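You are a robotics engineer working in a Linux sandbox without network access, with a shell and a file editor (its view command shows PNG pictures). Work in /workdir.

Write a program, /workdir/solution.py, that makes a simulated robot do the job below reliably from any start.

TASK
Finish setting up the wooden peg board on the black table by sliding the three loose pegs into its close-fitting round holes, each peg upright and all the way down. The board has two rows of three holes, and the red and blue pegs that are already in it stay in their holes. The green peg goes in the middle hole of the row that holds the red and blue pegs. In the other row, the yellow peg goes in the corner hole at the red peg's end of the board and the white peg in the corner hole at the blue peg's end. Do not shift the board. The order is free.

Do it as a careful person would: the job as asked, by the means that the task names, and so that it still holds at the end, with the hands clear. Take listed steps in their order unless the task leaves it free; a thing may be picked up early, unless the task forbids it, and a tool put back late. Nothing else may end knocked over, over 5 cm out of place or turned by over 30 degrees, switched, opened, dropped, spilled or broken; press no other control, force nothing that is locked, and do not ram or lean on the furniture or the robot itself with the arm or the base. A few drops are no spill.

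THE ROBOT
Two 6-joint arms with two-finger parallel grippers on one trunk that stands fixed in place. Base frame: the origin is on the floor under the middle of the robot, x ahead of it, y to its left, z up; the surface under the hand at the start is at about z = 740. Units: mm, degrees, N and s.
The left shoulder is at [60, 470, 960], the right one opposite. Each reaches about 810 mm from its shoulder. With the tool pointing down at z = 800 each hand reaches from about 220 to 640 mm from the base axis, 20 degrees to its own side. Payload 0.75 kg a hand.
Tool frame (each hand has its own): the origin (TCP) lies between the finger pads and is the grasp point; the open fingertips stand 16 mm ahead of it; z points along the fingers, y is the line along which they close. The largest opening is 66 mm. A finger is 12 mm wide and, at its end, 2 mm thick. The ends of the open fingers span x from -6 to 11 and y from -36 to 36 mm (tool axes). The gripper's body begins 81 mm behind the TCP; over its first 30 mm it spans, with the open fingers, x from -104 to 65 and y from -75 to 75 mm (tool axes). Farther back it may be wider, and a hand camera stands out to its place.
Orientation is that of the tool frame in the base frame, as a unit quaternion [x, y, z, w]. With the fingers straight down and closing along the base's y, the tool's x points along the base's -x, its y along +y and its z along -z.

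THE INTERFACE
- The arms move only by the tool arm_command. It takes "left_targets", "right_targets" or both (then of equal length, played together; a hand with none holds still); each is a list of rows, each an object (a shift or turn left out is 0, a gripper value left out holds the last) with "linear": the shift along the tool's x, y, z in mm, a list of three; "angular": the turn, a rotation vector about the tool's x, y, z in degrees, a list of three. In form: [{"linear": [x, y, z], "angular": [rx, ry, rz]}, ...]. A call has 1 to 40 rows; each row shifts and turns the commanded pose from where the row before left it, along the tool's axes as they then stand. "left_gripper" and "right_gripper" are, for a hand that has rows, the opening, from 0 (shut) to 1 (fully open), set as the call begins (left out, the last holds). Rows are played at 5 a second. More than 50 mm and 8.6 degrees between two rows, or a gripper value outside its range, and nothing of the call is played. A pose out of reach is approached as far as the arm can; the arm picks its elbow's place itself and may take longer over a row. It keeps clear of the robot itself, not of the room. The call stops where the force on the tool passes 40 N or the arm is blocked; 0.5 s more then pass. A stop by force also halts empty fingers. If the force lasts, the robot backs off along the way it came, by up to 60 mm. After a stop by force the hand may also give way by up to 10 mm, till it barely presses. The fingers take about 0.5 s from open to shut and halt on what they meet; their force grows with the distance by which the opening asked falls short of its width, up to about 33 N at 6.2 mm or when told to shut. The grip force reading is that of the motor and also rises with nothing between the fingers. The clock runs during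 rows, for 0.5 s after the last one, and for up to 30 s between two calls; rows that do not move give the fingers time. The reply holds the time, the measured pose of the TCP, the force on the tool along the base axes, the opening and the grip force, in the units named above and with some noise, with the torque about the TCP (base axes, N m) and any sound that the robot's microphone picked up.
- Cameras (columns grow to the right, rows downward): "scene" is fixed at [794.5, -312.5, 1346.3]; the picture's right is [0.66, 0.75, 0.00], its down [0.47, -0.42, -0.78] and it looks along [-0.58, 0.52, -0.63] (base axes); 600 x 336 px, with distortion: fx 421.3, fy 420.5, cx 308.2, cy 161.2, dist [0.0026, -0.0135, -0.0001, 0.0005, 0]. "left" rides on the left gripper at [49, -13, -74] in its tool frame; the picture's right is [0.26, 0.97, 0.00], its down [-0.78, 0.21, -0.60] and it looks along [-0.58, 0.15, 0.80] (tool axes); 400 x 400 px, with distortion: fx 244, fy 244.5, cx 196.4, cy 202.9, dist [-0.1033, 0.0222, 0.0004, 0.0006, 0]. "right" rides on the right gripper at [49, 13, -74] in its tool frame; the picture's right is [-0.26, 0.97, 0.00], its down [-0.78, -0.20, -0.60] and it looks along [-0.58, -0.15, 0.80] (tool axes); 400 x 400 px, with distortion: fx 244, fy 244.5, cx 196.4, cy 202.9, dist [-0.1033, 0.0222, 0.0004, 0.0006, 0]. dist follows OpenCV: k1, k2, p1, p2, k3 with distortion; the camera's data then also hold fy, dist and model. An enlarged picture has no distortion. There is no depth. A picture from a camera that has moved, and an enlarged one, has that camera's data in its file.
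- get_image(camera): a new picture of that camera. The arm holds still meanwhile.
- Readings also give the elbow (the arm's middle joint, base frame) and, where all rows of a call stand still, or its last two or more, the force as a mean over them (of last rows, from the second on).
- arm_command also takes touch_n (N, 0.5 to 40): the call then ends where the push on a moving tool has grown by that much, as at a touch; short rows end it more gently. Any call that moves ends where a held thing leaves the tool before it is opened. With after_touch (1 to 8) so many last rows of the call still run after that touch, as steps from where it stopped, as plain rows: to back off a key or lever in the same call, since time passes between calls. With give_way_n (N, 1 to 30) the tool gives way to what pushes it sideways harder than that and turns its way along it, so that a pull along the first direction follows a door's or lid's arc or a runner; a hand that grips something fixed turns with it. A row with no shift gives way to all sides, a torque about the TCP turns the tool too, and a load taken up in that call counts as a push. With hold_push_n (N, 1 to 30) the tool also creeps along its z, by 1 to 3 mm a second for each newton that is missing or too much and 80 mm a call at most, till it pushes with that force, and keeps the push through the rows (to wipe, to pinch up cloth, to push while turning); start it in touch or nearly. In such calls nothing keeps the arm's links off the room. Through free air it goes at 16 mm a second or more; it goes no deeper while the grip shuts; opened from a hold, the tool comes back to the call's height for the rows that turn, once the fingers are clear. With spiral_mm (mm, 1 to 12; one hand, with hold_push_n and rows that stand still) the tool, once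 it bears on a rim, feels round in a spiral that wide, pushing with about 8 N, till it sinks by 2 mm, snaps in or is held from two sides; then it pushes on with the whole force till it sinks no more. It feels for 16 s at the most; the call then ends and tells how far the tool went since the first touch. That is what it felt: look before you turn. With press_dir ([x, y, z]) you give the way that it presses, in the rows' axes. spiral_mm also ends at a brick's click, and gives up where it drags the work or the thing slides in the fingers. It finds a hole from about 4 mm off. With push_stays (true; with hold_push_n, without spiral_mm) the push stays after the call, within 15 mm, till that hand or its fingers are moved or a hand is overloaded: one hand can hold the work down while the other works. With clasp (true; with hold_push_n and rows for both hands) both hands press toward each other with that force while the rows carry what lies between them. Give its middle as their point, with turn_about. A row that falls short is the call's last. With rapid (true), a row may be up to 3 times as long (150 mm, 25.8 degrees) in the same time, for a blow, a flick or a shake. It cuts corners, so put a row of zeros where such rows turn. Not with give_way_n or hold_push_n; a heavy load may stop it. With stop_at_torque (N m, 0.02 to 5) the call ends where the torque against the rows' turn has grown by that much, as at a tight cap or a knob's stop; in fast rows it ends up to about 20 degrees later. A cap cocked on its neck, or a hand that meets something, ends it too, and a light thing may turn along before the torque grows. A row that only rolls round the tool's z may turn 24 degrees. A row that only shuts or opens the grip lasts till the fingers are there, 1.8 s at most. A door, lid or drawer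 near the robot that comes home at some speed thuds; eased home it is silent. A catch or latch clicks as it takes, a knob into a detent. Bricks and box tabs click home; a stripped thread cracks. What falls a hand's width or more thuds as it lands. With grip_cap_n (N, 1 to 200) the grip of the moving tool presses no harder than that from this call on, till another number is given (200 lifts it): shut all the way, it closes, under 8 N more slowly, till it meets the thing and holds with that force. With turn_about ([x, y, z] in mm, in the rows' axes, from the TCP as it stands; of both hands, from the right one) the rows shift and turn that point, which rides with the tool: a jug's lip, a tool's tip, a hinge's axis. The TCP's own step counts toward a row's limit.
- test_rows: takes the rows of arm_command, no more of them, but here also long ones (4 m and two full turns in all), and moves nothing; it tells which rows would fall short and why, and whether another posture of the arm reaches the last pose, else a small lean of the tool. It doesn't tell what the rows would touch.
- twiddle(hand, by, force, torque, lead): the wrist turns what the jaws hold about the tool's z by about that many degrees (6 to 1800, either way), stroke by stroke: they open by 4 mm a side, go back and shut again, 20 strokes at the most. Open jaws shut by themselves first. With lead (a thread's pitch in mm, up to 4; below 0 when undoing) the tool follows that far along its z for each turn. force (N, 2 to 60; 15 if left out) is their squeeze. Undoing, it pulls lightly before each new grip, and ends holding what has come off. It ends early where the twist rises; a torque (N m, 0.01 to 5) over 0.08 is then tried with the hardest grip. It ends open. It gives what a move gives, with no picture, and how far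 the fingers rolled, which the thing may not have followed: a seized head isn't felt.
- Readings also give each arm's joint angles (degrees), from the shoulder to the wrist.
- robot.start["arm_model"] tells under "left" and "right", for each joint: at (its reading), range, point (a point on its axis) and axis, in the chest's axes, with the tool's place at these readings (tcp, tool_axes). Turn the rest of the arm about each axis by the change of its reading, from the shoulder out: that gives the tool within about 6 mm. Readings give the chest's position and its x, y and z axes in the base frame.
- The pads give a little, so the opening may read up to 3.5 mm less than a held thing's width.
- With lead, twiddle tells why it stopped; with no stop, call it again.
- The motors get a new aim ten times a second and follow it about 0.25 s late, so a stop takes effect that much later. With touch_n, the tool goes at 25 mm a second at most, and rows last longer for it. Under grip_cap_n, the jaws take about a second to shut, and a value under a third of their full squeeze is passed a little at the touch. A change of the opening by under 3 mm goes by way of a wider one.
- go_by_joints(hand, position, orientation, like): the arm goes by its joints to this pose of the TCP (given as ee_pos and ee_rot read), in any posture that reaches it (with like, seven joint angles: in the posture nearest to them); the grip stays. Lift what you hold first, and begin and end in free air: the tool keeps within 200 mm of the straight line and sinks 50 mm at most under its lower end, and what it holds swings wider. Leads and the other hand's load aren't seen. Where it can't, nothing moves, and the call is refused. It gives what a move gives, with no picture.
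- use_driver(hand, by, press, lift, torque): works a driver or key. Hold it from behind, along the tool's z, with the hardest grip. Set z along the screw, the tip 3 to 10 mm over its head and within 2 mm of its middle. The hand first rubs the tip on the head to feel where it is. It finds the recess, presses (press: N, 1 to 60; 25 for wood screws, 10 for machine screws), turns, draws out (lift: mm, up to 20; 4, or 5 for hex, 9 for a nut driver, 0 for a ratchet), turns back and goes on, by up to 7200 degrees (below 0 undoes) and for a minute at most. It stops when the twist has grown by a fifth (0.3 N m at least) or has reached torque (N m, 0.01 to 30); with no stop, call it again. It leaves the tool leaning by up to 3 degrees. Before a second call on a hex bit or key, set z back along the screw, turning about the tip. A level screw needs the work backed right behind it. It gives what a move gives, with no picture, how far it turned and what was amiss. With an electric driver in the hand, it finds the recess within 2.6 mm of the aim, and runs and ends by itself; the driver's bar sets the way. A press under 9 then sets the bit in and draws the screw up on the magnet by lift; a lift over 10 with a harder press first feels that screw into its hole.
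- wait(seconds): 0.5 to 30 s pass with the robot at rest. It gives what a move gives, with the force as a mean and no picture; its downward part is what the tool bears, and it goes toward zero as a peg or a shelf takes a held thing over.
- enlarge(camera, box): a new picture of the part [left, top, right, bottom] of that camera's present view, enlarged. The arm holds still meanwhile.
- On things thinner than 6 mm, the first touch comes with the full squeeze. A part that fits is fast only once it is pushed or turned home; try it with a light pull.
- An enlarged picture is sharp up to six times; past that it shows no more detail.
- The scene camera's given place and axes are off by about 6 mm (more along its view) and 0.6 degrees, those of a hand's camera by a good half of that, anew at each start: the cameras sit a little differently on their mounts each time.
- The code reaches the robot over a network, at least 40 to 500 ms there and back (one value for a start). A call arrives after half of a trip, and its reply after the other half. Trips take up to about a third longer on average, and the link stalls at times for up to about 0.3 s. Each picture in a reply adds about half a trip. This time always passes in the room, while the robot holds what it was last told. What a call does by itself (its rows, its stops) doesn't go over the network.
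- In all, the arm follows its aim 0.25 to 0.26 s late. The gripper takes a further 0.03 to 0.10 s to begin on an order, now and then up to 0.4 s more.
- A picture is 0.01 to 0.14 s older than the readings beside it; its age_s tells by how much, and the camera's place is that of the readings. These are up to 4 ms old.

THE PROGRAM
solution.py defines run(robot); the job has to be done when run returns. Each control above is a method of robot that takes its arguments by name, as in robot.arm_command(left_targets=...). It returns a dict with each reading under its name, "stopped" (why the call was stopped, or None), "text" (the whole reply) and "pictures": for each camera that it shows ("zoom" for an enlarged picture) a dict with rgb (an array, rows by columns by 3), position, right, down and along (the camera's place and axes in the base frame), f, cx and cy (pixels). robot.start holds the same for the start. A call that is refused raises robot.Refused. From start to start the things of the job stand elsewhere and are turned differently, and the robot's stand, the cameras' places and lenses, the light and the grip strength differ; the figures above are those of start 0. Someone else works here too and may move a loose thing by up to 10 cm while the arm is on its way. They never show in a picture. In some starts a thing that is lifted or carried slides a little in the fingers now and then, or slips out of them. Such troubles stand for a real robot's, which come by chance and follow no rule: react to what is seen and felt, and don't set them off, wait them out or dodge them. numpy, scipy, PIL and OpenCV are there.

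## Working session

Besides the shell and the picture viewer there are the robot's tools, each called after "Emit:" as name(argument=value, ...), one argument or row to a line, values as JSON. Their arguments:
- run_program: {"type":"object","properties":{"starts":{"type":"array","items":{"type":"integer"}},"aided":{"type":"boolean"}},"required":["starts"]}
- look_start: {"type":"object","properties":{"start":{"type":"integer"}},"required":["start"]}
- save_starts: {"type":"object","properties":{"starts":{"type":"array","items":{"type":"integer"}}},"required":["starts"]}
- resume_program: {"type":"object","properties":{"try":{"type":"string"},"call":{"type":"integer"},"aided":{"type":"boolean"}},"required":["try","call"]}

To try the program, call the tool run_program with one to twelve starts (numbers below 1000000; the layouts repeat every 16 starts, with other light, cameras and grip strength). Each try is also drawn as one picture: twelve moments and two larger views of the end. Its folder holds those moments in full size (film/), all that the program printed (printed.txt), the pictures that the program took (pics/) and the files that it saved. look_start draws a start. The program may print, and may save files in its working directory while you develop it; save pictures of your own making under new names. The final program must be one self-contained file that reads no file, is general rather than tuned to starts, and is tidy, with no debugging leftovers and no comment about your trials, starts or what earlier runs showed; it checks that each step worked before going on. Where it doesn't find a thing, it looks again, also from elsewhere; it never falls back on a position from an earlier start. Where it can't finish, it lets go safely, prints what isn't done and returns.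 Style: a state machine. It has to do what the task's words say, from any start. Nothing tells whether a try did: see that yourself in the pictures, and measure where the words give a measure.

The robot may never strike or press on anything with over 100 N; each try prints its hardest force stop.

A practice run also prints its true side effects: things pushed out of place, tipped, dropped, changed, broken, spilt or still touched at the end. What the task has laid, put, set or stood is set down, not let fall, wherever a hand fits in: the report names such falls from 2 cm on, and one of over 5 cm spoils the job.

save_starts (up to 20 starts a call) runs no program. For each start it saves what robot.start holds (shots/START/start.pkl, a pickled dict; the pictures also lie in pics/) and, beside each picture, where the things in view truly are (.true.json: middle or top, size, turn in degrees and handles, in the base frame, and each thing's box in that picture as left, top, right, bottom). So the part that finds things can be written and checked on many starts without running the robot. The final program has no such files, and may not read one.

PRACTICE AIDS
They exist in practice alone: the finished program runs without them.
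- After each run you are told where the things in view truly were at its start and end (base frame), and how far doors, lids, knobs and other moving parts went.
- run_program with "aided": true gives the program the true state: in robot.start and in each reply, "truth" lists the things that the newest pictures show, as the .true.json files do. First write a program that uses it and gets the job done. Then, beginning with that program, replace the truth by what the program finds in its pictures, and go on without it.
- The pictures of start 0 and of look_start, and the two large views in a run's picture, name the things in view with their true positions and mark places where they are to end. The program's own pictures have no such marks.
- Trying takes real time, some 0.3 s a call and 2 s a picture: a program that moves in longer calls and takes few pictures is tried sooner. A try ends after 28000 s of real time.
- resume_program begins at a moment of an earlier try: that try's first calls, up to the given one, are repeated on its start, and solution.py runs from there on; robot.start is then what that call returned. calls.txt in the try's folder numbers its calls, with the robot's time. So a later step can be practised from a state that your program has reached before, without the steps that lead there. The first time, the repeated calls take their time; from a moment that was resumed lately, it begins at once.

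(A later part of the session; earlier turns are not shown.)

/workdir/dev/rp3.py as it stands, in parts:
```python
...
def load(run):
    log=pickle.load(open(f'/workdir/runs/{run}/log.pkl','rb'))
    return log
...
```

View /workdir/pics/ends045.png

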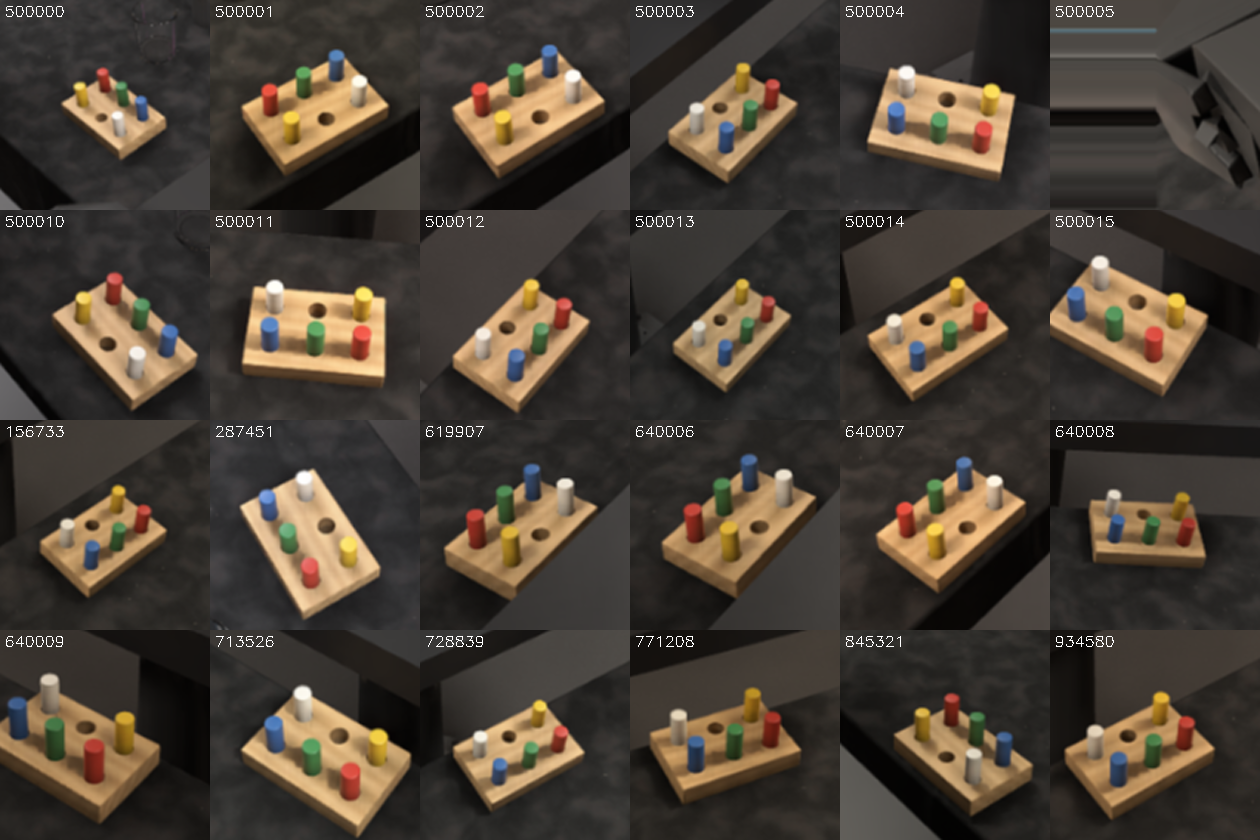

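View /workdir/pics/hands619907.png

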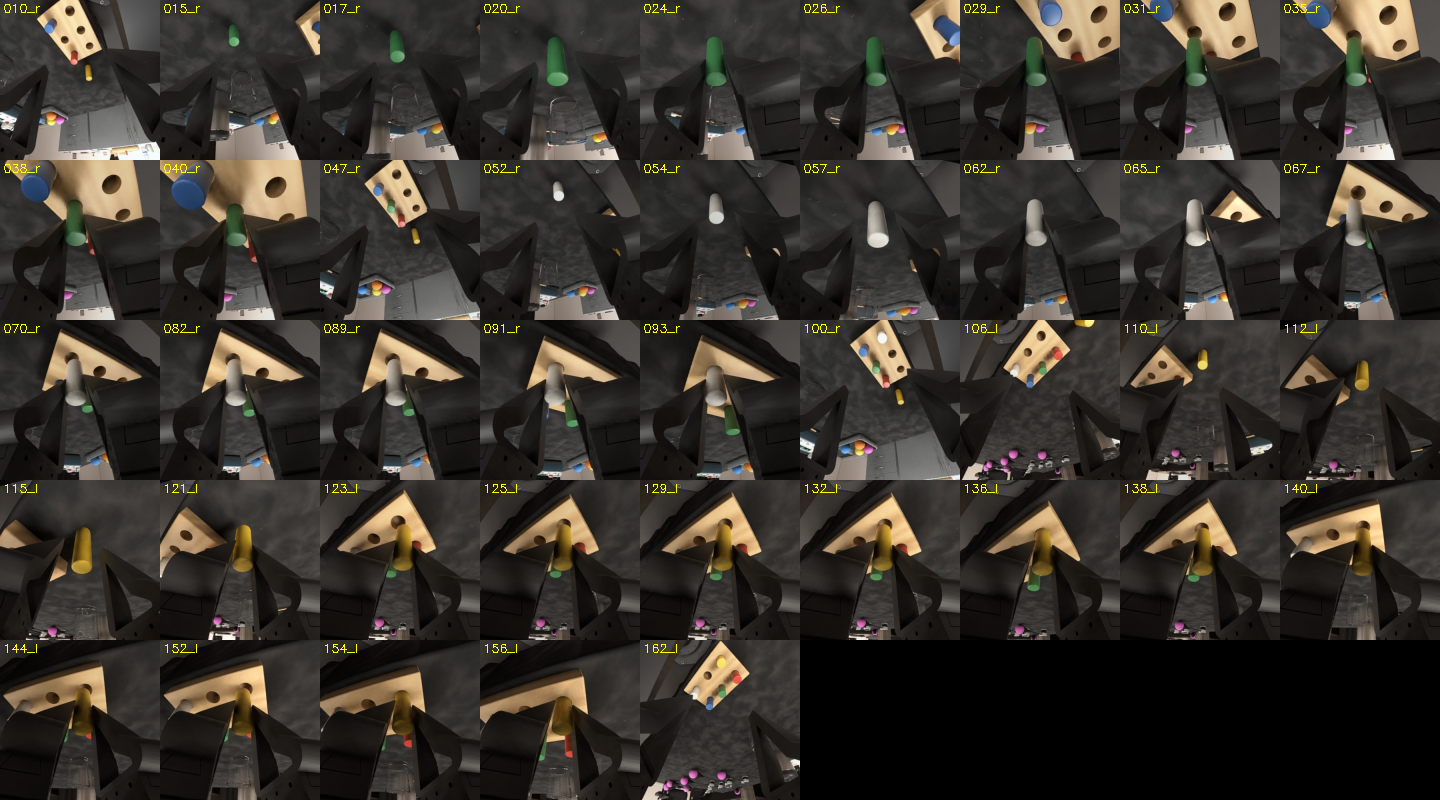

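View /workdir/runs/045_start500005/film.png

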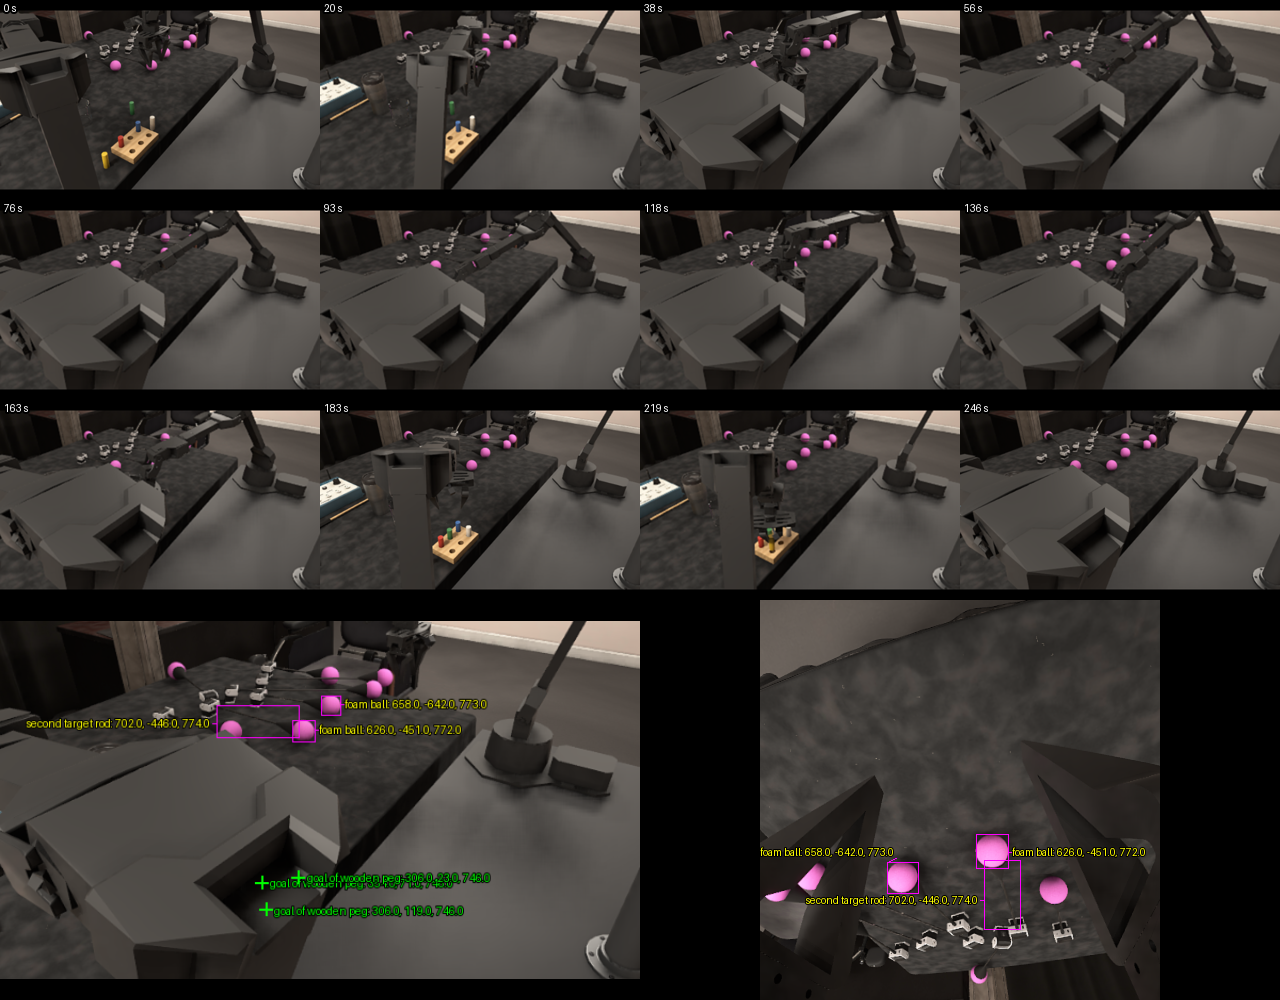

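```bash
cd /workdir; python3 - <<'E'
import glob,json,numpy as np
n=0
for d in sorted(glob.glob('runs/04[56]_*')):
    out=[]
    for side in('left','right'):
        fs=[f for f in sorted(glob.glob(f'{d}/pics/*_{side}.json'))]; P=[]
        for f in fs:
            j=json.load(open(f)); s=1 if side=='left' else -1
            R=np.array([j['right'],j['down'],j['along']]).T@np.array([[.26*s,.97,0],[-.78,.205*s,-.6],[-.58,.15*s,.8]])
            P.append(np.array(j['position'])-R@[49,-13*s,-74])
        for f,a,b in zip(fs[1:],P,P[1:]):
            if 8<b[2]-a[2]<36 and a[2]<830: out.append((f.split('/')[-1][:5],int(a[2]),int(b[2]-a[2]),int(np.hypot(*(b-a)[:2]))))
    n+=len(out)
    if out: print(d,out)
print(n)
E
cmp solution.py dev/solution_final3.py && echo same; grep -n "#" solution.py | grep -v -- "-----" | cut -c1-150; grep -n "print(" solution.py; python3 - <<'E'
import ast,re
s=open('/workdir/solution.py').read(); t=ast.parse(s)
names={n.name for n in ast.walk(t) if isinstance(n,(ast.FunctionDef,ast.ClassDef))}|{n.id for n in ast.walk(t) if isinstance(n,ast.Name) and n.id.isupper()}
print('unused:',[n for n in names if len(re.findall(r'\b'+n+r'\b',s))<2])
E
```

```text
runs/045_start500005 [('052_r', 805, 12, 2)]
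runs/045_start500015 [('046_r', 802, 18, 1), ('073_r', 799, 16, 0)]
runs/046_start619907 [('138_l', 812, 17, 1)]
runs/046_start640008 [('024_l', 794, 35, 2)]
runs/046_start771208 [('027_l', 829, 8, 89)]
6
same
18:# A peg's frame lies in the middle of its foot, z along the peg.
21:# The board's frame lies in the middle of its top, x toward the row of the red and blue pegs.
26:WEDGES = [(tilt, 100 / tilt) for tilt in range(11, 22)]  # tilts and depths at which a peg can stick in a hole
29:# A finger in the tool frame, y counted outward from its pad: the corners of the edges that the hand
30:# camera sees, those edges (from, to, samples), and the corners of its bulk.
48:# Angles between the fingers and a held peg: to put it into its hole, to stand it on the table from where it
49:# stood or from where it lay, and to lay it elsewhere.
790:                shift = step[:3, 3].round(1)  # as the robot does; the next row makes up for it
1003:MISHAPS = (Interrupted, cv2.error, ValueError)  # a move that fails, or a picture that cannot be fitted
1026:                print(f"A step was cut short: {reason}")
1041:                print(f"A step was cut short: {reason}")
1043:            print(f"Not done: the {colour} peg is not in its hole.")
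unused: []
```

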